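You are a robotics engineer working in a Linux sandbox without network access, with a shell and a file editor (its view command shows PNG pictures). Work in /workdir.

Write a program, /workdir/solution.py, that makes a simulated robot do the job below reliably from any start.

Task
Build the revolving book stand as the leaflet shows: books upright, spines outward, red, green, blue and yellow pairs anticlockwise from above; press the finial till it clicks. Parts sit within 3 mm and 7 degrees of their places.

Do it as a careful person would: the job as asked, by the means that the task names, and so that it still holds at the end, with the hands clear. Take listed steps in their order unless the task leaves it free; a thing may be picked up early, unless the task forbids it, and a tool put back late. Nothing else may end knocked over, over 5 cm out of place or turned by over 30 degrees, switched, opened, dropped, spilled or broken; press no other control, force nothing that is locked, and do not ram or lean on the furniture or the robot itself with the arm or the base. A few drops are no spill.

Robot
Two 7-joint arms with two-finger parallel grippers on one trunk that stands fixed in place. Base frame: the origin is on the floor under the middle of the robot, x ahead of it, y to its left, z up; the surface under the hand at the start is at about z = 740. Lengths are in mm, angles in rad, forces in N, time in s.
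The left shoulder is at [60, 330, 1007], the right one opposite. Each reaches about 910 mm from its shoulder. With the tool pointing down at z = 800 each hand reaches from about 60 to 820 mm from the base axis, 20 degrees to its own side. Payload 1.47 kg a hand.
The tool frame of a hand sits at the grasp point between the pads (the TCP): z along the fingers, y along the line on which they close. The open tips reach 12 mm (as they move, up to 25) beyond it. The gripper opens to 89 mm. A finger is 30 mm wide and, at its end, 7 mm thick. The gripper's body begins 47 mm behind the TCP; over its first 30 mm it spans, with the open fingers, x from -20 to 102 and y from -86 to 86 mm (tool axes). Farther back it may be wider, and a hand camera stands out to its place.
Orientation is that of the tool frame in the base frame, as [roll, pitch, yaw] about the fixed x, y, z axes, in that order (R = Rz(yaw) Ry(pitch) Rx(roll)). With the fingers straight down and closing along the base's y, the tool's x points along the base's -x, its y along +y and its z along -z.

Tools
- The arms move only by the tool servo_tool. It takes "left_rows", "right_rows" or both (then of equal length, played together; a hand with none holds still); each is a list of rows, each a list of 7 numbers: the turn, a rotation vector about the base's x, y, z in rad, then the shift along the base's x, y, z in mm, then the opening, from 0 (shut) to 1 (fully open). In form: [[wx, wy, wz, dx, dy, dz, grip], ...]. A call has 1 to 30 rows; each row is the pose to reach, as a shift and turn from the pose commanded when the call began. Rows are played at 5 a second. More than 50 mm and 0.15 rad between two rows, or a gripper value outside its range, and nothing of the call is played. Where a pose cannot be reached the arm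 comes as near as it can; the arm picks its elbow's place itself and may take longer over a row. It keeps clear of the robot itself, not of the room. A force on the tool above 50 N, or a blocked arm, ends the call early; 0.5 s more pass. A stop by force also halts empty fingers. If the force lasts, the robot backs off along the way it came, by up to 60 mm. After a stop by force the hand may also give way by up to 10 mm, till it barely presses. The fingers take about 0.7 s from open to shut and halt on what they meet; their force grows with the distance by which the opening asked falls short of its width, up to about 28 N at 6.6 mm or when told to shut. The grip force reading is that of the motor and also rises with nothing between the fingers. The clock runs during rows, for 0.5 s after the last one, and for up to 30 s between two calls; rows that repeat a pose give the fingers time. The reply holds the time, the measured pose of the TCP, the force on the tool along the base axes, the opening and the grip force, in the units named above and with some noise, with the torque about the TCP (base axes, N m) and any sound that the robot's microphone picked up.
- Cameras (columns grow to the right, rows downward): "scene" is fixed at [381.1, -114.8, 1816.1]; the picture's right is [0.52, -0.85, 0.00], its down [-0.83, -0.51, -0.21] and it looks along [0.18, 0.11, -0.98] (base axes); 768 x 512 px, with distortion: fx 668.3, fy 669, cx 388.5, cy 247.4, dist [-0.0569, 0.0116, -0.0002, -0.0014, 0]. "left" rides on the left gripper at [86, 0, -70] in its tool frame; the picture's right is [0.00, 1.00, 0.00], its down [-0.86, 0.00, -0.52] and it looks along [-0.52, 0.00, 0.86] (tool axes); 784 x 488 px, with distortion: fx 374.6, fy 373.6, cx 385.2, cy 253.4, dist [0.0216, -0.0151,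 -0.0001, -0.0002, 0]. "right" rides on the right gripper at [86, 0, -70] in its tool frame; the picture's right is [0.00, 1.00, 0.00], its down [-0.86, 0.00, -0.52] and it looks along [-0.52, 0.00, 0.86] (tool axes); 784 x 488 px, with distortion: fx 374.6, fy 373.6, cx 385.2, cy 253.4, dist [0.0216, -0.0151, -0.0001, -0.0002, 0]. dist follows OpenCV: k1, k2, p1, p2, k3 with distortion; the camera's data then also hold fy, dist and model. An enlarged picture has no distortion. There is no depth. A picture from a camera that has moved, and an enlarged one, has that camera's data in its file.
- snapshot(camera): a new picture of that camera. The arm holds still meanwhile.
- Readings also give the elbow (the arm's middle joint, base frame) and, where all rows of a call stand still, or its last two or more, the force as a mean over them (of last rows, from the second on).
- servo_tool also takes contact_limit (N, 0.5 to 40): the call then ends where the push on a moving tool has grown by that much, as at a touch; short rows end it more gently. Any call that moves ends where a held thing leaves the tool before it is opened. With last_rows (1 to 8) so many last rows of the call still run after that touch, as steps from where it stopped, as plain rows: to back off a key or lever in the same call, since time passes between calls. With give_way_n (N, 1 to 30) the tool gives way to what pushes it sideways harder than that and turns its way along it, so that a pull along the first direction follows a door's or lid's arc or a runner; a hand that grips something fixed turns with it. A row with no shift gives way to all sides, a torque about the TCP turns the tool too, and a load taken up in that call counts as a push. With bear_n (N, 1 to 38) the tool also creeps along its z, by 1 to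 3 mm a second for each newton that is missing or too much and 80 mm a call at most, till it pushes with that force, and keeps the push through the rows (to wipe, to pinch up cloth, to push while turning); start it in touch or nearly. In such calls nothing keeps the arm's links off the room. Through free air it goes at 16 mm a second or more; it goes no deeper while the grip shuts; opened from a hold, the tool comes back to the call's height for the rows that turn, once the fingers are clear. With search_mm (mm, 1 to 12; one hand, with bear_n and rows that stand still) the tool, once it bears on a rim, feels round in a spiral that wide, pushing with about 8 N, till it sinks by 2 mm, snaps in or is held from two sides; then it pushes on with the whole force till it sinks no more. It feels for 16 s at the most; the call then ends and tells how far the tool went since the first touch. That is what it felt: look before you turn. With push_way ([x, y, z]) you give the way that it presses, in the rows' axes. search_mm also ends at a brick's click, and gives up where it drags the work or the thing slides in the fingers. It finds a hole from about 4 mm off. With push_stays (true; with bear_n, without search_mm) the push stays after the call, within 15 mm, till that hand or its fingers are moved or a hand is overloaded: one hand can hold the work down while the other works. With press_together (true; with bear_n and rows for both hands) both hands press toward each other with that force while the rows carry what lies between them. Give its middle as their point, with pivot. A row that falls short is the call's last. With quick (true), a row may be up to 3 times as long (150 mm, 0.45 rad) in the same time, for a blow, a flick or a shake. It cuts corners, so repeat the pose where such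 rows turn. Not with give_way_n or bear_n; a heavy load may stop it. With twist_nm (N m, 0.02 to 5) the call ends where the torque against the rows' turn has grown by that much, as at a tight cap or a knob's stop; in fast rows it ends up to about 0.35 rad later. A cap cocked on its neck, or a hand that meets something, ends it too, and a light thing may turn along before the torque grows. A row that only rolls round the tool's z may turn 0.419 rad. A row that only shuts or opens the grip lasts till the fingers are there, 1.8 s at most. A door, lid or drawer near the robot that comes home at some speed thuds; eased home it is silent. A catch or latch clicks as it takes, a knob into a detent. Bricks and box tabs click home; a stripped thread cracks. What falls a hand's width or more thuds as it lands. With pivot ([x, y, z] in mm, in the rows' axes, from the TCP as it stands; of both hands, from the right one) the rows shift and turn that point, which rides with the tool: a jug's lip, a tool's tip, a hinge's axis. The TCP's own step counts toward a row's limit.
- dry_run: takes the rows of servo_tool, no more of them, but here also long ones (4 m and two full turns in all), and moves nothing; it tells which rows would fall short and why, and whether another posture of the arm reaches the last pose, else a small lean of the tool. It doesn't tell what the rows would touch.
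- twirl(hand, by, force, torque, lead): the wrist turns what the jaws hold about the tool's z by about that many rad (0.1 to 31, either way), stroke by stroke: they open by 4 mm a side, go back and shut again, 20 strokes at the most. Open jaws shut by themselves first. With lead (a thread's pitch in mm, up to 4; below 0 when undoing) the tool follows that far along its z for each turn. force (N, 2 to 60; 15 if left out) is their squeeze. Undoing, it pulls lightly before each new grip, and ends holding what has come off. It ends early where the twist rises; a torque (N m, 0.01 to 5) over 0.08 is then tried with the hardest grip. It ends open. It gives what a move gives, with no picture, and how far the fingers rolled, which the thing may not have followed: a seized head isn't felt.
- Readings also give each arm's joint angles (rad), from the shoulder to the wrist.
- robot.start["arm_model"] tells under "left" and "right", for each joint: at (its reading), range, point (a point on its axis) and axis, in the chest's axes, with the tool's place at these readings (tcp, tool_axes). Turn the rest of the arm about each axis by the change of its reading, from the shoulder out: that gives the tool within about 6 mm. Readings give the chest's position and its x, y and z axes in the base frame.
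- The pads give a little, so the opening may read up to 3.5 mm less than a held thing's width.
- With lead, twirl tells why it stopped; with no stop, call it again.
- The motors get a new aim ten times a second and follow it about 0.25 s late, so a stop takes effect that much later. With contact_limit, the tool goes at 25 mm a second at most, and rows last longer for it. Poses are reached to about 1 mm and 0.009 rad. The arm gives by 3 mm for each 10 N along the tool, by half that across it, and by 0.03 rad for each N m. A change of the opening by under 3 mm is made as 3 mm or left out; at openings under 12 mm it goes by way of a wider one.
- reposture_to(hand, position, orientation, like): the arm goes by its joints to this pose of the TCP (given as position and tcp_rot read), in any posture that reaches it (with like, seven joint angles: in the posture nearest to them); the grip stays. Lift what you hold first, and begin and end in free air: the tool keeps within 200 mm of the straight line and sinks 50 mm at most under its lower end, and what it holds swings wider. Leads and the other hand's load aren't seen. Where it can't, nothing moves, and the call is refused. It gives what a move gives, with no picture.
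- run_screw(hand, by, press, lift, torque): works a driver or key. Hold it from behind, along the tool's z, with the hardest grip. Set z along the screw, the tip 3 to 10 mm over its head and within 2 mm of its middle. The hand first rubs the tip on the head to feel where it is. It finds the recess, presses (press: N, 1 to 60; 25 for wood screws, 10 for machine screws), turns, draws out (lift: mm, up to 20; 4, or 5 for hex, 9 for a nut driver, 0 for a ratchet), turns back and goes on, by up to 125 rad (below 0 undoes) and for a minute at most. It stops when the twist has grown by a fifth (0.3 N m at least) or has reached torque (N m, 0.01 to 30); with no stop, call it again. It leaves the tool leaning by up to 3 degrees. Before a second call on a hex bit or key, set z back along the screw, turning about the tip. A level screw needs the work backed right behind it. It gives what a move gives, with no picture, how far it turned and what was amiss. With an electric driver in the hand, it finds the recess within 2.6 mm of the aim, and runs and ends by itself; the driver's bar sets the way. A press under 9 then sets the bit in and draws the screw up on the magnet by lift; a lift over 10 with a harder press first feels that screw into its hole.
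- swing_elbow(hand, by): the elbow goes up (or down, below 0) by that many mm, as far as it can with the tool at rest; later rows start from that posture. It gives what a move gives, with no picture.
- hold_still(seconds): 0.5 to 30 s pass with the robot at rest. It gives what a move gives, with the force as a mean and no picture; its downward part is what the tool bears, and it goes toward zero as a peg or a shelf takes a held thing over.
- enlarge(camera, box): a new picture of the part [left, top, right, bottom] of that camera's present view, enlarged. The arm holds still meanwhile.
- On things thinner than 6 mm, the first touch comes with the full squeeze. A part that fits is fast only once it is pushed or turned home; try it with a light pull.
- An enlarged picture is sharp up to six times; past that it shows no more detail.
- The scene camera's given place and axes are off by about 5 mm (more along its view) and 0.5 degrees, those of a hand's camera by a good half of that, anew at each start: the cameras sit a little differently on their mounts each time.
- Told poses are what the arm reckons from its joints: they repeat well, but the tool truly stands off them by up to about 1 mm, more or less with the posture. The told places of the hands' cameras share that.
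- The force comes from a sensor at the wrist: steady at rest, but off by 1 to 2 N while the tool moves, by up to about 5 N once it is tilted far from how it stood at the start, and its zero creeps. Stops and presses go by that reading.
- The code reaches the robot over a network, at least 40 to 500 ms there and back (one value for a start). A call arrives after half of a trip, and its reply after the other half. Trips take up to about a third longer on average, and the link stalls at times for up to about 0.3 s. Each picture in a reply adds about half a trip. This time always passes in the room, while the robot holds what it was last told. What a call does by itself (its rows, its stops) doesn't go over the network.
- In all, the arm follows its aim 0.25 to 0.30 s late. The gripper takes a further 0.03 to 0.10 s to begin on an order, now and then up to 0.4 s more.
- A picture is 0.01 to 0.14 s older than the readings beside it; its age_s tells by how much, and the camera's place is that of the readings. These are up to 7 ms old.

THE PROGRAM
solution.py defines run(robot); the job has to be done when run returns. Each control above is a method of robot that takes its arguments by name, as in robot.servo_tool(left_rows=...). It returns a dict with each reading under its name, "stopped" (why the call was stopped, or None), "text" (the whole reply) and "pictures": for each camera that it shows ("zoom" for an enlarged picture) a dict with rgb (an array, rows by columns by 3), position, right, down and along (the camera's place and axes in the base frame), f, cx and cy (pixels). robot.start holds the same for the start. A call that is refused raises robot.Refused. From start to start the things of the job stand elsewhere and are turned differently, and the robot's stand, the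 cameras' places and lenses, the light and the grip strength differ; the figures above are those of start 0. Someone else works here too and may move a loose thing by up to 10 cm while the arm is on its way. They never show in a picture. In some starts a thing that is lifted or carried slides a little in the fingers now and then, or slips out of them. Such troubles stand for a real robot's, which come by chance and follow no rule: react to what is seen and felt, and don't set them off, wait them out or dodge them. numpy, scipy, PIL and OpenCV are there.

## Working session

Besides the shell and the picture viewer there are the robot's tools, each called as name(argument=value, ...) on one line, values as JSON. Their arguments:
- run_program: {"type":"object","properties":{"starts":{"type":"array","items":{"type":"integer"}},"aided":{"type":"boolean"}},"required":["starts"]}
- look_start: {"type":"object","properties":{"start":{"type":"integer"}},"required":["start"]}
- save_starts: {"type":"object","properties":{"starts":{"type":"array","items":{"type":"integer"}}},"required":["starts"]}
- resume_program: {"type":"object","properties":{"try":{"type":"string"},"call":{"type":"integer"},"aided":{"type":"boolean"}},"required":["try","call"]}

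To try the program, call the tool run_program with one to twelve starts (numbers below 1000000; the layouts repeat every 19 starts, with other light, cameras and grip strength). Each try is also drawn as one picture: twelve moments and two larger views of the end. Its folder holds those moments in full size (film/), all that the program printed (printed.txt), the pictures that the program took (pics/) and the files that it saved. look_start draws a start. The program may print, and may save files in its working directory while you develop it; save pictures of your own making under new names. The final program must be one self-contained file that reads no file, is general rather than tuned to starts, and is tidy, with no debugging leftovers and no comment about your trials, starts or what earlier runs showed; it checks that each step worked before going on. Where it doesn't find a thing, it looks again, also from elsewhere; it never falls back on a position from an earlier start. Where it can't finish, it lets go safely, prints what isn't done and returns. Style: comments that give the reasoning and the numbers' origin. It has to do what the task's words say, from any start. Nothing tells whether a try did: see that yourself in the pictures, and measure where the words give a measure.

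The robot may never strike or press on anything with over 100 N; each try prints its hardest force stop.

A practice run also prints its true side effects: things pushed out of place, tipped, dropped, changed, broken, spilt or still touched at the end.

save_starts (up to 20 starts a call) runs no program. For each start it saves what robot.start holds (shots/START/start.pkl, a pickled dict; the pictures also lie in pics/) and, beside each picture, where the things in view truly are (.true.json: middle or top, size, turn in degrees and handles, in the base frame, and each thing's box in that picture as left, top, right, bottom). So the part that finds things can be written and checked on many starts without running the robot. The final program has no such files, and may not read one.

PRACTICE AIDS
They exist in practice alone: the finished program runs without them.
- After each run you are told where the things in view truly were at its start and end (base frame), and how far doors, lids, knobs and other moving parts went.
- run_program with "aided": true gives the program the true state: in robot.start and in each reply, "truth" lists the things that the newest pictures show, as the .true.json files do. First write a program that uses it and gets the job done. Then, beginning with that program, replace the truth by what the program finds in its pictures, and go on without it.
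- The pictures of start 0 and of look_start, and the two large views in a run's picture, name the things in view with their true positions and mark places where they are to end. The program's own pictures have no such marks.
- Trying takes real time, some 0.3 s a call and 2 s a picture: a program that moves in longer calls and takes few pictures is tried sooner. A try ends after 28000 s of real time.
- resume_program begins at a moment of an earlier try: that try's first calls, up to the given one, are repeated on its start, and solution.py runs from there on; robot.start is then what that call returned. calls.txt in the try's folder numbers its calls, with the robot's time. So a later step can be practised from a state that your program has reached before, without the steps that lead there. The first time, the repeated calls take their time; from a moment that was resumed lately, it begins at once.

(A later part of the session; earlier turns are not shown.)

```bash
cd /workdir && cat src/30_bench.py
```

```text
# ---------------------------------------------------------------------------------------------
# The workbench: what stands where, and taking things up.
# ---------------------------------------------------------------------------------------------

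# Where the TCP goes (x, y, heading) for the pictures that cover each arm's half of the table.
LOOKOUTS = {"left": [(330, 290, -0.4), (400, 20, 0.3), (580, 130, 0.0), (520, 330, -1.5)],
            "right": [(330, -480, 0.4), (330, -200, -0.3), (600, -250, 0.0), (530, -520, 1.5)]}
FINDERS = {"left": {FOOT: find_foot, LOWER_DECK: find_lower_deck, TOP_DECK: find_top_deck,
                    PARTITION: find_partitions, RING: find_ring, FINIAL: find_finial},
           "right": {BOOK: find_books, POST: find_posts}}
IN_KIT = {FOOT: 1, RING: 1, LOWER_DECK: 1, PARTITION: 4, POST: 4, BOOK: 8, TOP_DECK: 1, FINIAL: 1}
WIDTH = {FOOT: 8, RING: 36, LOWER_DECK: 31, PARTITION: 5, POST: 13, BOOK: 24, TOP_DECK: 36, FINIAL: 22}
OPENING = {FOOT: 30, RING: 46, LOWER_DECK: 48, PARTITION: 17, POST: 28, BOOK: 33, TOP_DECK: 50, FINIAL: 31}
# How high above a standing part's underside the fingertips end.
TIPS_AT = {FOOT: 105, RING: 1.2, LOWER_DECK: 70, PARTITION: 63, POST: 70, BOOK: 52, TOP_DECK: 9.5, FINIAL: 2}


def on_surface(thing, shift, rise, yaw):
    """The spread of a fit for a thing that rests on something level."""
    if not thing.stands:
        return [rise, shift, shift, yaw, 0.03, 0]
    lean = 0.015 if thing.shape in (POST, PARTITION) else 0.004    # these have play in their racks
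    return [shift, shift, rise, lean, lean, 0 if isinstance(thing.shape, Turned) else yaw]


def grasp_at(thing, heading, along=0.0, tips_at=None):
    """Fingers straight down on a thing; `heading` counts from the thing's own x."""
    tips_at = TIPS_AT[thing.shape] if tips_at is None else tips_at
    floor = thing.pose.p[2] if thing.stands else thing.pose.p[2] - WIDTH[thing.shape] / 2
    return upright(at_height(thing.middle, floor), thing.pose.yaw) @ tool_pose(
        [along, 0, tips_at + tip_reach(WIDTH[thing.shape])], heading)


def plain_grasps(thing):
    ways = 4 if thing.shape in (LOWER_DECK, TOP_DECK) else 24 if thing.stands and isinstance(thing.shape, Turned) else 2
    return [grasp_at(thing, 2 * PI * k / ways) for k in range(ways)]


class Bench:
    def __init__(self, robot):
        self.left, self.right = Hand(robot, "left"), Hand(robot, "right")
        self.loose, self.built = [], []
        self.overviews = {"left": [], "right": []}
        self.fixtures = np.zeros((1, 3))
        self.working = None

    def use(self, hand):
        """Only one arm works at a time; the other waits at its own side of the table."""
        if self.working not in (None, hand):
            self.park(self.working)
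        self.working = hand

    def park(self, hand):
        hand.travel(tool_pose([300, 480 * hand.sign, 1060], 0.0))

    def survey(self, hand, attempt=0):
        """Looks over an arm's half of the table, on later attempts from other places."""
        self.use(hand)
        aside = turn_z(2.4 * attempt)[:, 1] * 50 * (attempt > 0)
        views = []
        for x, y, heading in LOOKOUTS[hand.side]:
            lookout = tool_pose(aside + [x, y, 1070], heading, CAMERA_TILT)
            if not views and not self.overviews[hand.side]:
                hand.straighten(lookout)
            hand.travel(lookout, opening=0)
            views.append(hand.look())
        hand.balance = np.median([view.felt_balance() for view in views], axis=0)
        self.overviews[hand.side] = views
        self.take_stock(hand)

    def take_stock(self, hand):
        """Lists the loose things in an arm's overviews: places that fit by colour, then by outline."""
        views, finders = self.overviews[hand.side], FINDERS[hand.side]
        self.fixtures = fixtures(Plan(self.overviews["left"] + self.overviews["right"]))
        self.loose = [thing for thing in self.loose if thing.shape not in finders]
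        for shape, finder in finders.items():
            missing = IN_KIT[shape] - sum(thing.shape is shape for thing in self.built)
            rated = []
            for score, pose in finder(Plan(views, self.others())) if missing else []:
                if not self.taken(pose.p):
                    thing = Thing(shape, pose)
                    support = self.recognise(thing, views, 3)
                    if support > 0.35 and score + support > 1.0:
                        rated.append((score + support, thing))
            self.loose += [thing for _, thing in sorted(rated, key=lambda pair: -pair[0])[:missing]]
        for book in self.loose_ones(BOOK) if BOOK in finders else []:
            self.read_book(book, views)

    def taken(self, point):
        board = self.fixtures[self.fixtures[:, 2] > TRAY + 12]
        return any(distances(point[None], cloud)[0] < 8 for cloud in [board] + [t.cloud for t in self.others()])

    def loose_ones(self, shape, colour=None):
        return [thing for thing in self.loose if thing.shape is shape and colour in (None, thing.colour)]

    def others(self, *things):
        return [other for other in self.loose + self.built if other not in things]

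    def obstacles(self, *ignored):
        return np.vstack([thing.cloud for thing in self.others(*ignored)] + [self.fixtures])

    def fit(self, thing, views, spread, guess=None):
        near = [other for other in self.others(thing, self.working.thing) if norm(other.middle - thing.middle) < 170]
        return best_fit(thing.shape, guess or thing.pose, views, spread, UP * thing.shape.height / 2, near)

    def recognise(self, thing, views, doubt):
        """Fits a thing that is known to within `doubt` mm; a finial may lie any way round."""
        guesses = [thing.pose]
        if thing.shape is FINIAL:
            floor = at_height(thing.middle, thing.pose.p[2] - 11 * (not thing.stands))
            guesses = [upright(floor)] + [lying_finial(floor, k * PI / 3) for k in range(6)]
        yaw = 0.35 if thing.shape is FINIAL else 0.015 * doubt
        fit = max((self.fit(thing, views, on_surface(Thing(thing.shape, guess), doubt, 3, yaw), guess)
                   for guess in guesses), key=lambda fit: fit.support)
        thing.pose = fit.pose
        return fit.support

    def read_book(self, book, views):
        book.colour = book_colour(book.pose, views, self.others())
        if book.colour and spine_evidence(book.pose, book.colour, views, self.others()) < 0:
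            book.pose = book.pose @ upright([-1.9, 0, 0], PI)

    def calibrate_on(self, hand, deck):
        """Looks at the lower deck from four sides and from one step back."""
        self.use(hand)
        bearing, height = hand.bearing(deck.pose.p), max(deck.pose.p[2] + 190, CROSSING + 25)
        fits = []
        for heading, back in ((-2.2, 0), (-0.7, 0), (0, 100), (0.8, 0), (2.3, 0)):
            place = at_height(deck.pose.p, height + back / 4) - back * turn_z(bearing)[:, 0]
            hand.travel(tool_pose(place, bearing + heading), opening=OPENING[LOWER_DECK])
            fits.append(self.fit(deck, [hand.look()], [5, 5, 4, 0.01, 0.01, 0.04]))
            if fits[-1].support < 0.65:
                raise Trouble("the lower deck is not where it was seen")
            deck.pose = fits[-1].pose
        deck.pose, misfit = calibrate(hand, fits)
        if misfit > 0.7:
            hand.mount = Pose()
            raise Trouble("the views of the lower deck disagree")

    def best_grasp(self, hand, thing, grasps):
        """The grasp with the most room round the gripper that the arm makes with ease, and that room."""
        points = self.obstacles(thing)
        points = points[np.linalg.norm(points - thing.middle, axis=1).argsort()[:12000]]

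        def room(tool):
            return min(clearance(points, tool, OPENING[thing.shape]), hand.spare_reach(tool) - 4,
                       50 * (2.95 - abs(hand.wrist(tool))))

        tool = max(grasps(thing), key=lambda tool: min(room(tool), 12) - abs(hand.wrist(tool))
                   - 1.2 * abs(hand.wrist(tool) - hand.wrist()))
        return tool, room(tool)

    def sight(self, hand, thing, grasps):
        """Looks closely from beside and then from just above the grasp, which gives the thing's
        height as well. The second look comes last, as things may be moved while the arm travels."""
        tool, _ = self.best_grasp(hand, thing, grasps)
        top = thing.cloud[:, 2].max() + 25
        if norm((thing.middle - self.spindle)[:2]) < 120:
            top = max(top, SPINDLE_TOP - 45)
        aside = tool.R[:, 1] * 45 * np.sign(tool.R[:, 1] @ (SHOULDER[hand.side] - tool.p))
        hand.travel(Pose(at_height(tool.p + aside, max(top + 55, 900)), tool.R), opening=OPENING[thing.shape])
        views = [hand.look(np.vstack([thing.cloud + 6, thing.cloud - 6]))]
        if self.recognise(thing, views, 3) < 0.45:
            raise Trouble(f"the {thing} is not where it was seen")
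        if thing.shape is BOOK:
            colour = thing.colour
            self.read_book(thing, views)
            if thing.colour != colour:
                raise Trouble(f"the book that was taken for {colour} is not")
        tool, _ = self.best_grasp(hand, thing, grasps)
        hand.go(Pose(at_height(tool.p, hand.aim.p[2]), tool.R), Pose(at_height(tool.p, top + 20), tool.R))
        views.append(hand.look(thing.cloud))
        fit = self.fit(thing, views, on_surface(thing, 1.5, 2, 0.03))
        if min(fit.supports) < 0.45:
            raise Trouble(f"the {thing} is not where it was seen")
        thing.pose = fit.pose

    def pick(self, hand, thing, grasps=plain_grasps):
        self.use(hand)
        self.sight(hand, thing, grasps)
        tool, room = self.best_grasp(hand, thing, grasps)
        if room <= 0:
            raise Trouble(f"there is no room for the fingers round the {thing}")
        hand.go(Pose(at_height(tool.p, hand.aim.p[2] - 12), tool.R))
        hand.feel(tool, 25, 5)
        if hand.pose.p[2] > tool.p[2] + 2.5:
            raise Trouble(f"the fingers met something on their way to the {thing}")
        hand.set_opening(0)
        if abs(hand.opening - WIDTH[thing.shape]) > 3.5:
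            hand.set_opening(OPENING[thing.shape])
            raise Trouble(f"the fingers missed the {thing}")
        # The pads centre the thing and square it to the line on which they close.
        askew = wrap(hand.pose.yaw - thing.pose.yaw, PI / 2 if thing.shape is LOWER_DECK else PI)
        hand.held = hand.pose.inverse() @ Pose(thing.pose.p, turn_z(askew) @ thing.pose.R)
        hand.held.p[1] = 0
        hand.thing, thing.home = thing, thing.pose
        hand.go(hand.aim.shifted(UP * 25), speed=60)

    def see_load(self, hand):
        """Measures how the load sits in the fingers, since it may have slid."""
        thing = hand.thing
        views, pinch = [hand.look(thing.cloud)], hand.held.inverse()([0, 0, 15])
        to_own = abs(hand.held.R.T)
        firm, slid = (best_fit(thing.shape, thing.pose, views, np.r_[to_own @ shift, to_own @ swing], pinch)
                      for shift, swing in (([0.3, 0.5, 0.4], [0.005] * 3), ([3, 0.5, 4], [0.008, 0.07, 0.008])))
        fit = slid if slid.support > firm.support + 0.06 else firm
        if fit.support < 0.45:
            raise Trouble(f"the {thing} does not sit in the fingers as it should")
        thing.pose, hand.held = fit.pose, hand.pose.inverse() @ fit.pose

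    def set_down(self, hand, goal):
        hand.travel(hand.holding_at(goal.shifted(UP * 25)))
        self.see_load(hand)
        hand.settle(goal.shifted(UP * 14))
        hand.lower(goal.p[2])
        hand.release(OPENING[hand.thing.shape])
        hand.go(hand.lifted(hand.aim))

    def spots(self, foot=None):
        """Places on the table 6 mm apart, and how much bare felt there is round each."""
        plan = Plan(self.overviews["left"] + self.overviews["right"])
        bare = bare_felt(plan, foot)[::4, ::4]
        cells = np.argwhere(bare >= 0)
        return np.c_[plan.place(4 * cells), np.full(len(cells), TABLE)], bare.ravel()

    @property
    def spindle(self):
        return next((thing.pose.p for thing in self.others() if thing.shape is FOOT), np.zeros(3))
```

```bash
cd /workdir && cat src/40_job.py; cat dev/harness.py dev/drive.py dev/go.sh dev/mk.sh dev/lg.sh
```

```text
# ---------------------------------------------------------------------------------------------
# The leaflet's steps.
# ---------------------------------------------------------------------------------------------

# Places on the lower deck's +x side; the other three sides are the same, turned. The books'
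# places come from fitting the leaflet's drawings: spines flush with the partition's end.
PARTITION_SEAT = upright([*SLOT_AT, PLATE - SLOT_DEPTH])
POST_SEAT = upright([HOLE_AT, HOLE_AT, PLATE - PIN_DEPTH])
BOOK_SEATS = [upright([44.8, 7.7, PLATE]), upright([44.8, 39.6, PLATE])]
PAIRS = ("red", "green", "blue", "yellow")
# The ribbed fingers do not fit between book and partition. So a book is held 17 mm toward its
# spine, set down 23 mm too far out (its middle still 7 mm inside the deck's edge) and pushed in.
BOOK_GRIP, BOOK_OUT, PUSH_TILT = 17.0, 23.0, 0.14
FINIAL_TILT = 0.38


def on_side(side, seat):
    return upright([0, 0, 0], side * PI / 2) @ seat


def book_grasps(book):
    return [grasp_at(book, heading, BOOK_GRIP) for heading in (0, PI)]


def finial_grasps(finial):
    """A lying finial is taken with its bulb toward the camera, so that swinging the camera up
    stands it upright; starting from a backward tilt keeps the gripper clear of the top deck."""
    if finial.stands:
        return plain_grasps(finial)
    tool = tool_pose(finial.pose([0, 0, 7]), finial.pose.yaw, -FINIAL_TILT) @ Pose([6, 0, -22])
    return [tool]


class Job(Bench):
    def __init__(self, robot):
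        super().__init__(robot)
        self.foot = self.deck = None

    def steps(self):
        left, right = self.left, self.right
        yield "looking the kit over", left, self.look_over
        yield "the foot", left, self.site_foot
        yield "the bearing ring", left, self.fit_ring
        yield "making room", left, self.make_room
        yield "the lower deck", left, self.fit_lower_deck
        for side in range(4):
            yield f"partition {side + 1}", left, partial(self.fit_partition, side)
        yield "setting up the right camera", right, self.set_up_right
        for side in range(4):
            yield f"post {side + 1}", right, partial(self.fit_post, side)
        for side, colour in enumerate(PAIRS):
            for number, seat in enumerate(BOOK_SEATS):
                # Side 2 faces the robot, as the red pair faces the reader in the leaflet.
                yield f"{colour} book {number + 1}", right, partial(self.fit_book, colour, on_side(side + 2, seat))
        yield "the top deck", left, self.fit_top_deck
        yield "the finial", left, self.fit_finial
        yield "pressing the finial", left, self.press_finial

    def attempt(self, name, hand, step):
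        """Does a step; after any trouble it frees the hand, looks afresh and tries again."""
        for attempt in range(1, 5):
            try:
                if attempt > 1:
                    self.free(hand)
                    self.survey(hand, attempt - 2)
                self.use(hand)
                return step()
            except Trouble as trouble:
                print(f"{name}, attempt {attempt}: {trouble}")
        raise Trouble(f"gave up on {name}")

    def free(self, hand):
        if hand.thing and hand.opening > WIDTH[hand.thing.shape] - 4:
            self.set_down(hand, hand.thing.home)
        hand.thing = None

    def wanted(self, shape, colour=None):
        found = self.loose_ones(shape, colour)
        if not found:
            raise Trouble(f"no {Thing(shape, None, colour)} is in sight")
        return found[0]

    def build_in(self, thing, seat=None):
        self.loose.remove(thing)
        self.built.append(thing)
        thing.seat = seat

    def look_over(self):
        if not self.overviews["right"]:
            self.survey(self.right)
            self.survey(self.left)
        self.calibrate_on(self.left, self.wanted(LOWER_DECK))
        self.take_stock(self.left)

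    def site_foot(self):
        """The foot stays where it is if both arms reach all round it and nothing tall is near;
        else it goes to the nearest bare spot where that holds."""
        foot = self.wanted(FOOT)
        places, bare = self.spots(foot)
        places = np.vstack([foot.pose.p, places[bare > 76]])
        tall = self.obstacles(foot)
        lack = (np.maximum(135 - distances(places, tall[tall[:, 2] > DECK_SEAT + 8]), 0)
                + np.maximum(distances(places, SHOULDER["left"][None]) - 610, 0)
                + np.maximum(distances(places, SHOULDER["right"][None]) - 560, 0))
        best = np.argmin(lack + 0.02 * distances(places, places[:1]) + 3 * (np.arange(len(places)) > 0))
        if best:
            self.pick(self.left, foot)
            self.set_down(self.left, upright(places[best], foot.pose.yaw))
        self.foot = foot
        self.build_in(foot)

    def see_foot(self, hand, over):
        """Finds the spindle from two sides, from the height `over` and with the load held clear of it."""
        views = []
        for aside in (-1, 1):
            hand.travel(over.shifted(over.R[:, 1] * aside * (130 if hand.thing.shape is LOWER_DECK else 60)))
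            views.append(hand.look(self.foot.cloud))
        fit = self.fit(self.foot, views, [2.5, 2.5, 0.7, 0, 0, 0], upright(at_height(self.foot.pose.p, TABLE)))
        if min(fit.supports) < 0.45:
            raise Trouble("the foot is not where it was")
        self.foot.pose = fit.pose

    def thread(self, hand, yaw, z):
        """Lowers the load over the spindle to the height z; the spindle's tip is a 2 mm lead-in."""
        for nudge in ((0, 0, 0), (1, 0, 0), (-1, 0, 0)):
            hand.go(hand.holding_at(upright(at_height(self.spindle, SPINDLE_TOP + 18), yaw)))
            self.see_load(hand)
            hand.settle(upright(at_height(self.spindle + hand.aim.R @ nudge, SPINDLE_TOP + 2.5), yaw))
            if hand.lower(z, 5):
                return
        raise Trouble(f"the {hand.thing} does not go down the spindle")

    def check(self, hand, thing, goal):
        """Looks whether a part that has been let go sits within 3 mm of its place."""
        fit = self.fit(thing, [hand.look(thing.cloud)], [1, 1, 1, 0.02, 0.02, 0.02], goal)
        if fit.support < 0.45 or norm(fit.pose.p - goal.p) > 3:
            raise Trouble(f"the {thing} does not sit in its place")
        thing.pose = fit.pose

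    def fit_ring(self):
        hand, ring = self.left, self.wanted(RING)
        self.pick(hand, ring)
        self.see_foot(hand, hand.holding_at(upright(at_height(self.spindle, CROSSING + 25), ring.pose.yaw)))
        # The spindle nears the palm 68 mm down; from there the ring slides the rest by itself.
        self.thread(hand, ring.pose.yaw, SPINDLE_TOP - 66)
        hand.release(OPENING[RING])
        hand.go(hand.lifted(hand.aim))
        ring.pose = upright(at_height(self.spindle, TABLE + FOOT_HEIGHT))
        self.check(hand, ring, ring.pose)
        self.build_in(ring)

    def make_room(self):
        """The finished stand would bar the gripper from a finial that lies close by."""
        finial = self.wanted(FINIAL)
        if norm((finial.middle - self.spindle)[:2]) < 175:
            self.set_aside(self.left, finial)

    def set_aside(self, hand, thing, grasps=plain_grasps):
        """Moves a thing to a roomy spot, turned so that it is easy to take up from there."""
        places, bare = self.spots()
        tall = self.obstacles(thing)
        away = distances(places, SHOULDER[hand.side][None])
        lack = (3 * np.maximum(45 - bare, 0) + np.maximum(200 - distances(places, self.spindle[None]), 0)
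                + np.maximum(90 - distances(places, tall[tall[:, 2] > DECK_SEAT + 8]), 0)
                + np.maximum(abs(away - 470) - 160, 0))
        place = places[np.argmin(lack + 0.02 * distances(places, thing.middle[None]))]
        self.pick(hand, thing, grasps)
        yaw = hand.bearing(place) + PI / 2 * hand.sign
        self.set_down(hand, upright(place, yaw) if thing.stands else lying_finial(place, yaw))

    def fit_lower_deck(self):
        hand, deck = self.left, self.wanted(LOWER_DECK)
        self.pick(hand, deck)
        self.see_foot(hand, hand.holding_at(upright(at_height(self.spindle, CROSSING), 0.0)))
        self.thread(hand, 0.0, DECK_SEAT)
        hand.release(OPENING[LOWER_DECK])
        hand.go(hand.lifted(hand.aim))
        self.check(hand, deck, upright(at_height(self.spindle, DECK_SEAT)))
        self.deck = deck
        self.build_in(deck)

    def see_deck(self, hand):
        """The deck turns freely on its ring, so it is measured afresh for every part."""
        view = hand.look(self.deck.cloud)
        fit = self.fit(self.deck, [view], [0.8, 0.8, 0.5, 0.004, 0.004, 0.04])
        if fit.support < 0.6:
            fit = max((self.fit(self.deck, [view], [4, 4, 0.5, 0.004, 0.004, 0.08], self.deck.pose @ upright([0, 0, 0], yaw))
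                       for yaw in np.arange(-0.7, 0.71, 0.14)), key=lambda fit: fit.support)
        if fit.support < 0.5:
            raise Trouble("the stand is not where it was")
        self.move_deck(fit.pose)
        return view

    def move_deck(self, pose):
        self.deck.pose = pose
        for thing in self.built:
            if thing.seat:
                thing.pose = pose @ thing.seat

    def easiest(self, hand, seats):
        """Of like seats the one that puts the camera outside the stand without straining the wrist."""
        def strain(seat):
            tool = hand.holding_at(self.deck.pose @ seat)
            outward = at_height(self.deck.pose.R @ seat.p, 0)
            return 20 * max(abs(hand.wrist(tool)) - 2.65, 0) - tool.R[:, 0] @ outward / norm(outward)
        return min(seats, key=strain)

    def plug(self, hand, thing, seats, within):
        """Sets a partition or post into its 9 mm deep socket. Sliding it about would only turn the
        deck along, so after a miss it is lifted and tried again a little to one side."""
        self.pick(hand, thing)
        seat = self.easiest(hand, seats)
        hand.travel(hand.lifted(hand.holding_at(self.deck.pose @ seat)))
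        self.see_deck(hand)
        for count in range(12):
            if count % 3 == 0:
                hand.go(hand.holding_at(self.deck.pose @ seat.shifted(UP * 26 + 0.1 * at_height(seat.p, 0))))
                self.see_load(hand)
                self.see_deck(hand)
            goal = self.deck.pose @ seat
            hand.settle(goal.shifted(UP * 11 + 0.3 * np.sqrt(count) * turn_z(2.4 * count)[:, 0]), within)
            if hand.lower(goal.p[2]):
                break
            hand.go(hand.aim.shifted(UP * (goal.p[2] + 12 - thing.pose.p[2])))
        else:
            raise Trouble(f"the {thing} does not go into the deck")
        hand.release(OPENING[thing.shape])
        hand.go(hand.lifted(hand.aim))
        self.check(hand, thing, goal)
        self.build_in(thing, seat)

    def fit_partition(self, side):
        seats = [on_side(side, PARTITION_SEAT) @ upright([0, 0, 0], yaw) for yaw in (0, PI)]
        self.plug(self.left, self.wanted(PARTITION), seats, 0.35)

    def set_up_right(self):
        self.calibrate_on(self.right, self.deck)
        self.survey(self.right)

    def fit_post(self, side):
        seats = [on_side(side, POST_SEAT) @ upright([0, 0, 0], k * PI / 8) for k in range(16)]
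        self.plug(self.right, self.wanted(POST), seats, 0.6)

    def fit_book(self, colour, seat):
        hand = self.right
        self.wanted(BOOK, colour)
        book = max(self.loose_ones(BOOK, colour), key=lambda book: self.best_grasp(hand, book, book_grasps)[1])
        if self.best_grasp(hand, book, book_grasps)[1] < 2:
            self.set_aside(hand, book, lambda book: [grasp_at(book, heading, 0, 63.5) for heading in (0, PI)])
        self.pick(hand, book, book_grasps)
        out = seat @ Pose([BOOK_OUT, 0, 0])
        hand.travel(hand.lifted(hand.holding_at(self.deck.pose @ out)))
        self.see_load(hand)
        self.see_deck(hand)
        goal = self.deck.pose @ out
        hand.settle(goal.shifted(UP * 92), 1.0)
        if hand.feel(hand.holding_at(goal.shifted(UP * 6)), 25, 4):
            raise Trouble(f"the {book} met something on its way down")
        self.see_load(hand)
        self.see_deck(hand)
        goal = self.deck.pose @ out
        hand.settle(goal.shifted(UP * 4))
        if not hand.lower(goal.p[2], 3):
            raise Trouble(f"the {book} does not go down onto the deck")
        hand.release(OPENING[BOOK] - 3)
        hand.go(hand.aim.shifted(goal.R[:, 0] * 8 + UP * 22), speed=60)
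        self.push_book(hand, book, seat)
        self.build_in(book, self.deck.pose.inverse() @ book.pose)

    def see_book(self, hand, book, seat):
        """How a book on the deck stands against its seat."""
        was = self.deck.pose.inverse() @ book.pose
        view = self.see_deck(hand)
        fit = self.fit(book, [view], [2, 1.5, 0.2, 0.004, 0.004, 0.04], self.deck.pose @ upright(at_height(was.p, PLATE), was.yaw))
        if fit.support < 0.45:
            raise Trouble(f"the {book} does not stand on the deck")
        book.pose = fit.pose
        return (self.deck.pose @ seat).inverse() @ book.pose

    def push_book(self, hand, book, seat):
        """Pushes a book home by its spine, 14 mm above the deck so that it cannot tip. The sides
        of the two fingertips, a little apart, keep it square."""
        opening = 12.0
        tips = tool_pose([25, 0, 14], 0.0, -PUSH_TILT) @ Pose([15, 0, -tip_reach(opening)])
        hand.travel(hand.lifted(self.deck.pose @ seat @ tips), opening=opening)
        off = self.see_book(hand, book, seat)
        for _ in range(3):
            goal = self.deck.pose @ seat
            start = goal @ Pose([off.p[0] + 5, off.p[1], 0]) @ tips
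            hand.go(hand.lifted(start), start)
            hand.feel(goal @ Pose([0.5, 0, 0]) @ tips, 15, 6)
            book.pose = goal
            hand.go(goal @ Pose([8, 0, 0]) @ tips, speed=60)
            hand.go(hand.lifted(hand.aim))
            off = self.see_book(hand, book, seat)
            if off.p[0] < 1.2:
                break
        if norm(off.p) > 3 or abs(off.yaw) > 0.12:
            raise Trouble(f"the {book} does not go to its place")

    def fit_top_deck(self):
        hand, top = self.left, self.wanted(TOP_DECK)
        hand.travel(tool_pose(at_height(self.spindle, CROSSING + 40), hand.bearing(self.spindle)))
        self.see_deck(hand)
        self.pick(hand, top)
        yaw = top.pose.yaw + wrap(self.deck.pose.yaw - top.pose.yaw, PI / 2)
        hand.travel(hand.holding_at(upright(at_height(self.spindle, CROSSING), yaw)))
        self.thread(hand, yaw, DECK_SEAT + PLATE + STOREY)
        hand.release(OPENING[TOP_DECK])
        hand.go(hand.lifted(hand.aim).shifted(UP * 30))
        self.check(hand, top, upright(at_height(self.spindle, DECK_SEAT + PLATE + STOREY), yaw))
        self.build_in(top)

    def fit_finial(self):
        hand, finial = self.left, self.wanted(FINIAL)
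        if self.best_grasp(hand, finial, finial_grasps)[1] < 4:
            self.set_aside(hand, finial)
        self.pick(hand, finial, finial_grasps)
        yaw = hand.bearing(self.spindle) + finial.pose.yaw - heading_of(hand.pose)
        hand.go(hand.lifted(hand.aim))
        hand.travel(hand.lifted(hand.holding_at(upright(at_height(self.spindle, CROSSING), yaw))))
        self.thread(hand, yaw, SPINDLE_TOP - 4)
        hand.release(50)
        hand.go(hand.lifted(hand.aim))
        self.build_in(finial)

    def press_finial(self):
        hand = self.left
        over = tool_pose(at_height(self.spindle, SPINDLE_TOP + 90), hand.bearing(self.spindle))
        hand.go(Pose(over.p, hand.aim.R), over)
        self.check(hand, self.built[-1], self.built[-1].pose)
        hand.go(over.shifted(-UP * 30), opening=0)
        hand.feel(over.shifted(-UP * 50), 7, 4)
        for push in (15, 26, 38):
            hand.play([hand.aim] * 8, bear_n=push)
            print(hand.reply["text"])
        hand.go(over)
        self.park(hand)


def run(robot):
    job = Job(robot)
    for name, hand, step in job.steps():
        job.attempt(name, hand, step)
import pickle as _pk, time as _time, os as _os, traceback as _tb
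np.set_printoptions(precision=2,suppress=True,linewidth=200)
_LOG=[]; _VIEWS=[]; _CROPS=[]; _N=[0]; _T=[0.0]; _TRUTH=[None]; _FITS=[]
def log(*a):
    _LOG.append('%d %.0f '%(_N[0],_T[0])+' '.join(('%.2f'%x if isinstance(x,float) else str(x)) for x in a))
    open('log.txt','a').write(_LOG[-1]+'\n')
def ps(p): return '%s yaw %.2f lean %s'%(p.p,np.degrees(p.yaw),np.degrees(np.arcsin(np.clip(p.R[:2,2],-1,1))))
class _Spy:
    def __init__(s,r): s.r=r; s.start=r.start; s.Refused=r.Refused
    def __getattr__(s,n):
        f=getattr(s.r,n)
        def g(**k):
            _N[0]+=1
            try: r=f(**k)
            except Exception as e: log('REFUSED',n,e); raise
            _T[0]=r.get('clock',_T[0])
            if r.get('truth'): _TRUTH[0]=r['truth']
            if n in('servo_tool','reposture_to'):
                side=k.get('hand') or ('left' if 'left_rows' in k else 'right'); rows=k.get(side+'_rows',[[0]*7])
                opt={a:b for a,b in k.items() if a in('contact_limit','bear_n','search_mm','give_way_n')}
                ex={a:b for a,b in r.items() if not(a.startswith(('left','right','chest')) or a in('clock','text','pictures','truth')) and b}
                log('  .',side[0],n[:3],len(rows),np.round(rows[-1][3:6],1),*opt.items(),'->',r[side+'_position'],'F',r[side+'_ft_force'],'o',r[side+'_opening'],'j357',np.array(r[side+'_joint angles'])[[2,4,6]],ex or '')
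            return r
        return g
_vi=View.__init__
def _vinit(s,pic,hand):
    _vi(s,pic,hand); s.n=len(_VIEWS)
    _VIEWS.append(dict(side=hand.side,call=_N[0],jpg=cv2.imencode('.jpg',np.ascontiguousarray(pic['rgb'],np.uint8),[1,98,cv2.IMWRITE_JPEG_SAMPLING_FACTOR,cv2.IMWRITE_JPEG_SAMPLING_FACTOR_444])[1],pic={k:v for k,v in pic.items() if k!='rgb'},tool=(hand.pose.p,hand.pose.R),opening=hand.opening,truth=_TRUTH[0],load=hand.thing and (hand.thing.shape.name,hand.thing.pose.p,hand.thing.pose.R)))
View.__init__=_vinit
_bf=best_fit
def best_fit(shape,guess,views,spread,about=(0,0,0),screens=()):
    f=_bf(shape,guess,views,spread,about,screens)
    log('fit#%d'%len(_FITS),shape.name,[getattr(v,'n',-1) for v in views],'s=%.2f'%f.support,ps(f.pose),'step',f.step[:3],np.degrees(f.step[3:]))
    _FITS.append(dict(shape=shape.name,guess=(guess.p,guess.R),pose=(f.pose.p,f.pose.R),views=[getattr(v,'n',-1) for v in views],spread=spread,about=about,support=f.support,screens=[(t.shape.name,t.pose.p,t.pose.R) for t in screens]))
    return f
_print=print
def print(*a): log('PRINT',*a); _print(*a)
def _dump(hands):
    _pk.dump(dict(views=_VIEWS,fits=_FITS,mount={h.side:(h.mount.p,h.mount.R) for h in hands},balance={h.side:h.balance for h in hands}),open('dump.pkl','wb'))
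import io as _io, zlib as _zl
_SH={s.name:s for s in (FOOT,RING,LOWER_DECK,TOP_DECK,PARTITION,POST,FINIAL,BOOK)}
class _P(_pk.Pickler):
    def persistent_id(s,o):
        if isinstance(o,Shape): return o.name
        if isinstance(o,_Spy): return 'robot'
def _vget(s):
    d=dict(s.__dict__); d.pop('smooth'); d.pop('masks',None); d['rgb']=cv2.imencode('.jpg',s.rgb,[1,95])[1]; return d
def _vset(s,d):
    s.__dict__.update(d); s.rgb=cv2.imdecode(d['rgb'],1); s.smooth=cv2.GaussianBlur(s.rgb.astype(np.float32),(0,0),0.9); s.masks={}
View.__getstate__=_vget; View.__setstate__=_vset
import sys as _sys, types as _ty
_m=_ty.ModuleType('_ck'); _sys.modules['_ck']=_m
for _c in (Job,Hand,View,Pose,Thing): _c.__module__='_ck'; setattr(_m,_c.__name__,_c)
def _wrap(cls,name,show):
    f=getattr(cls,name)
    def g(s,*a,**k):
        r=f(s,*a,**k); log(name.upper(),*show(s,r,*a)); return r
    setattr(cls,name,g)
_wrap(Bench,'take_stock',lambda s,r,*a:[len(s.fixtures),'; '.join('%s %s %.0f'%(t,t.pose.p.round(),np.degrees(t.pose.yaw)) for t in s.loose if t.shape in FINDERS[a[0].side])])
_wrap(Bench,'calibrate_on',lambda s,r,h,d:[h.mount.p,np.degrees(turn_vector(h.mount.R))])
_wrap(Bench,'see_load',lambda s,r,h:[h.thing,ps(h.held)])
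_wrap(Hand,'lower',lambda s,r,*a:[s.thing,r,s.thing.pose.p,float(a[0])])
_wrap(Hand,'settle',lambda s,r,*a:[ps(a[0].inverse()@s.thing.pose)])
_wrap(Job,'see_book',lambda s,r,*a:[ps(r)])
_att=Job.attempt
def _attempt(s,name,hand,step):
    if name==_STOP: raise SystemExit
    log('STEP',name)
    b=_io.BytesIO(); _P(b).dump((s,name,_N[0])); open('ck_%d.pkl'%_N[0],'wb').write(b.getvalue())
    return _att(s,name,hand,step)
Job.attempt=_attempt
def run(robot):
    robot=_Spy(robot)
    if _CK:
        class U(_pk.Unpickler):
            def persistent_load(s,i): return robot if i=='robot' else _SH[i]
        import base64
        job,first,_N[0]=U(_io.BytesIO(base64.b64decode(_CK))).load()
    else: job,first=Job(robot),None
    try:
        steps=list(job.steps()); k=[n for n,_,_ in steps].index(first) if first else 0
        if hasattr(job,'work'): job.work(steps[k:])
        else:
            for st in steps[k:]: job.attempt(*st)
    except SystemExit: pass
    except Trouble as t: print(t)
    except Exception: print(_tb.format_exc()[-500:])
    _dump([job.left,job.right])
#!/bin/bash
# go.sh [stop step name] [checkpoint file] : builds the logging version
cd /workdir; python3 - "$@" <<'Q'
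import sys,base64
a=sys.argv[1:]+['','']
open('dev/_cfg.py','w').write('_STOP=%r\n_CK=%r\n'%(a[0],base64.b64encode(open(a[1],'rb').read()).decode() if a[1] else ''))
Q
dev/mk.sh dev/_cfg.py dev/harness.py dev/drive.py
#!/bin/bash
# concatenates src/*.py (and any extra files) into solution.py
cd /workdir; python3 - "$@" <<'P'
import sys,glob
parts=[open(f).read().strip('\n') for f in sorted(glob.glob('src/*.py'))+sys.argv[1:]]
s='\n\n\n'.join(parts)+'\n'
compile(s,'solution.py','exec')
open('solution.py','w').write(s)
open('dev/sol.py','w').write('\n\n\n'.join(parts[:len(parts)-len(sys.argv)+1])+'\n')
P
#!/bin/bash
# lg.sh RUN [from call] [to call] [egrep pattern]
awk -v a=${2:-0} -v b=${3:-99999} '$1>=a&&$1<=b' /workdir/runs/$1/log.txt | grep -E -- "${4:-.}" | sed 's/  */ /g; s/\[ /[/g; s/ \]/]/g; s/the force on the tool changed by as much.*/TOUCH/; s/(.contact_limit., /CL/' | cut -c1-${W:-200}
```

```bash
cd /workdir; cat dev/ed.py dev/ck.py dev/ov.py dev/off.py dev/t_stock.py; ls runs; ls runs/011_start9
```

```text
def sub(f,a,b):
    f='/workdir/src/'+[x for x in __import__('os').listdir('/workdir/src') if x.startswith(str(f))][0]
    s=open(f).read(); assert s.count(a)==1,(f,a,s.count(a)); open(f,'w').write(s.replace(a,b))
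def between(f,a,b,new):
    """replaces from a up to (not including) b; b=None: to the end"""
    f='/workdir/src/'+[x for x in __import__('os').listdir('/workdir/src') if x.startswith(str(f))][0]
    s=open(f).read(); assert s.count(a)==1,(f,a,s.count(a)); i=s.index(a); j=s.index(b,i+1) if b else len(s)
    open(f,'w').write(s[:i]+new+s[j:])
"""loads a checkpoint offline"""
from off import *
import types,io
m=types.ModuleType('_ck'); sys.modules['_ck']=m
for c in (Job,Hand,View,Pose,Thing): setattr(m,c.__name__,c)
def _vset(s,d):
    s.__dict__.update(d); s.rgb=cv2.imdecode(d['rgb'],1); s.smooth=cv2.GaussianBlur(s.rgb.astype(np.float32),(0,0),0.9); s.masks={}
View.__setstate__=_vset
class U(pickle.Unpickler):
    def persistent_load(s,i): return None if i=='robot' else SH[i]
def ck(p): return U(open('/workdir/runs/'+p,'rb')).load()[0]
"""ov.py RUN cols size fit[:viewpos]...  (or vN for a plain view) -> dev/a.png"""
from off import *
D=Dump(sys.argv[1]); out=[];lab=[]; size=int(sys.argv[3])
for a in sys.argv[4:]:
    if a[0]=='v': v=D.view(int(a[1:])); out.append(cv2.resize(v.rgb,None,fx=size/488,fy=size/488,interpolation=cv2.INTER_AREA)); lab.append(a); continue
    f=D.fits[int(a.split(':')[0])]; vs=f['views'] if ':' not in a else [f['views'][int(a.split(':')[1])]]
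    for i in vs: out.append(crop(D.view(i),SH[f['shape']],Pose(*f['pose']),size)); lab.append('%s v%d %.2f'%(a,i,f['support']))
mont(out,'/workdir/dev/a.png',int(sys.argv[2]),1,lab)
import sys,pickle,glob,time; sys.path.insert(0,'/workdir/dev')
from sol import *; from mont import mont
np.set_printoptions(precision=2,suppress=True,linewidth=170)
CAM=Pose([86,0,-70],np.array([[0,1,0],[-np.cos(.5431),0,-np.sin(.5431)],[-np.sin(.5431),0,np.cos(.5431)]]).T)
class FH:
    def __init__(s): s.mount=Pose(); s.balance=np.ones(3); s.opening=0; s.pose=Pose(); s.thing=None
def mkview(pic,h=None,opening=0):
    h=h or FH(); h.opening=opening; v=View(pic,h); v.tool=v.told@CAM.inverse(); return v
def overlay(v,items,k=1,crop=None):
    img=cv2.resize(v.rgb,None,fx=k,fy=k,interpolation=cv2.INTER_CUBIC); U=[]
    for shape,pose in items:
        X=pose(shape.outline(pose.inverse()(v.camera.p))[:,:3]); X=X[v.sees(X)]
        for u in v.project(X):
            U.append(u); cv2.circle(img,tuple(np.round(((u+.5)*k-.5)*16).astype(int).tolist()),12,(255,0,255),-1,cv2.LINE_AA,4)
    if crop and U:
        c=((np.min(U,0)+np.max(U,0))/2*k).astype(int); x,y=np.clip(c-crop//2,0,np.array(img.shape[1::-1])-crop); img=img[y:y+crop,x:x+crop]
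    return img
def score(samples,pose,views,sig=0.2):
    """mean edge strength near samples (callable eye->samples)"""
    tot=[]
    for v in views:
        class S: outline=staticmethod(samples)
        e=Edges(S,pose,v,np.zeros(6),np.zeros(3),())
        w=np.hypot(.6,sig*v.K[0,0]/norm(pose.p-v.camera.p))
        if len(e.points): tot.append((e.strengths/(1+(e.offsets/w)**2)).max(1))
    return np.concatenate(tot).mean()
import sol
SH={s.name:s for s in vars(sol).values() if isinstance(s,Shape)}
class Dump:
    def __init__(s,run):
        s.dir=glob.glob('/workdir/runs/'+(run if 'start' in run else run+'_*'))[0]
        d=pickle.load(open(s.dir+'/dump.pkl','rb')); s.views,s.fits=d['views'],d['fits']; s.h={}; s.d=d
        for k in d['mount']: s.h[k]=FH(); s.h[k].mount=Pose(*d['mount'][k]); s.h[k].balance=d['balance'][k]; s.h[k].side=k
    def view(s,i):
        e=s.views[i]; h=s.h[e['side']]; h.pose=Pose(*e['tool']); h.opening=e['opening']; h.thing=e.get('load') and Thing(SH[e['load'][0]],Pose(*e['load'][1:]))
        return View(dict(e['pic'],rgb=cv2.imdecode(e['jpg'],1)),h)
    def args(s,k):
        f=s.fits[k]
        return dict(shape=SH[f['shape']],guess=Pose(*f['guess']),views=[s.view(i) for i in f['views']],spread=f['spread'],about=f['about'],screens=[Thing(SH[n],Pose(p,R)) for n,p,R in f['screens']])
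def crop(v,shape,pose,size):
    X=pose(shape.outline(pose.inverse()(v.camera.p))[:,:3]); X=X[v.sees(X)]; U=v.project(X)
    if not len(U): return cv2.resize(v.rgb,(size,size))
    c=(U.min(0)+U.max(0))/2; k=size/((U.max(0)-U.min(0)).max()*1.15+10)
    img=cv2.warpAffine(v.rgb,np.array([[k,0,size/2-k*c[0]],[0,k,size/2-k*c[1]]]),(size,size),flags=cv2.INTER_CUBIC)
    for u in (U-c)*k+size/2: cv2.circle(img,tuple(np.round(u*16).astype(int).tolist()),12,(255,0,255),-1,cv2.LINE_AA,4)
    return img
from off import *
def load(run):
    b=Bench.__new__(Bench); b.loose=[];b.built=[];b.fixtures=np.zeros((1,3))
    if run.startswith('006'):
        L=pickle.load(open('/workdir/runs/'+run+'/log.pkl','rb')); H={'left':FH(),'right':FH()}
        b.overviews={s:[mkview(e['pic'],H[s]) for e in L if e['side']==s] for s in H}
        for s in H: H[s].balance=b.overviews[s][0].felt_balance(); H[s].side=s
        T=[t for e in L for t in e['truth']]
    else:
        D=Dump(run); H=D.h; b.overviews={'right':[D.view(i) for i in range(2,6)],'left':[D.view(i) for i in range(6,10)]}
        T=[t for e in D.views[2:10] for t in e['truth'] or []]
    b.left,b.right=H['left'],H['right']; b.working=b.left
    return b,T
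_pk=Plan.peaks
def _peaks(s,*a):
    r=_pk(s,*a)
    for sc,p in r: p.score=sc
    return r
Plan.peaks=_peaks
if __name__=='__main__':
  rec=Bench.recognise
  for run in sys.argv[1:]:
    b,T=load(run); out=[]
    def r2(s,t,*a):
        sc=t.pose.score; r=rec(s,t,*a); out.append((t,sc,r)); return r
    Bench.recognise=r2; t0=time.time()
    b.take_stock(b.right); b.take_stock(b.left); line=run; last=None
    for t,sc,r in out:
        d=[norm(t.middle[:2]-q['centre'][:2]) for q in T if t.shape.name in q['name']]
        if t.shape is not last: line+=' |'+t.shape.name[:4]; last=t.shape
        line+=' %d,%d'%(sc*100,r*100)+('/%d'%min(d) if d and min(d)<20 else '')+('' if t in b.loose else 'x')+(t.colour or '')[:1]
    print(line,'%.0fs'%(time.time()-t0),flush=True)
002_start0
003_start0
004_start0
005_start8
006_start19
006_start20
006_start21
006_start22
006_start23
006_start24
006_start25
006_start26
006_start28
006_start29
007_start0
008_start0
009_start0
009_start1
009_start11
010_start0
010_start11
010_start2
011_start11
011_start2
011_start4
011_start9
calls.txt
ck_0.pkl
ck_121.pkl
ck_144.pkl
ck_168.pkl
ck_189.pkl
ck_209.pkl
ck_231.pkl
ck_253.pkl
ck_274.pkl
ck_303.pkl
ck_32.pkl
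ck_333.pkl
ck_363.pkl
ck_393.pkl
ck_424.pkl
ck_454.pkl
ck_483.pkl
ck_513.pkl
ck_535.pkl
ck_55.pkl
ck_79.pkl
ck_99.pkl
dump.pkl
film
film.png
log.txt
pics
printed.txt
solution.py
```

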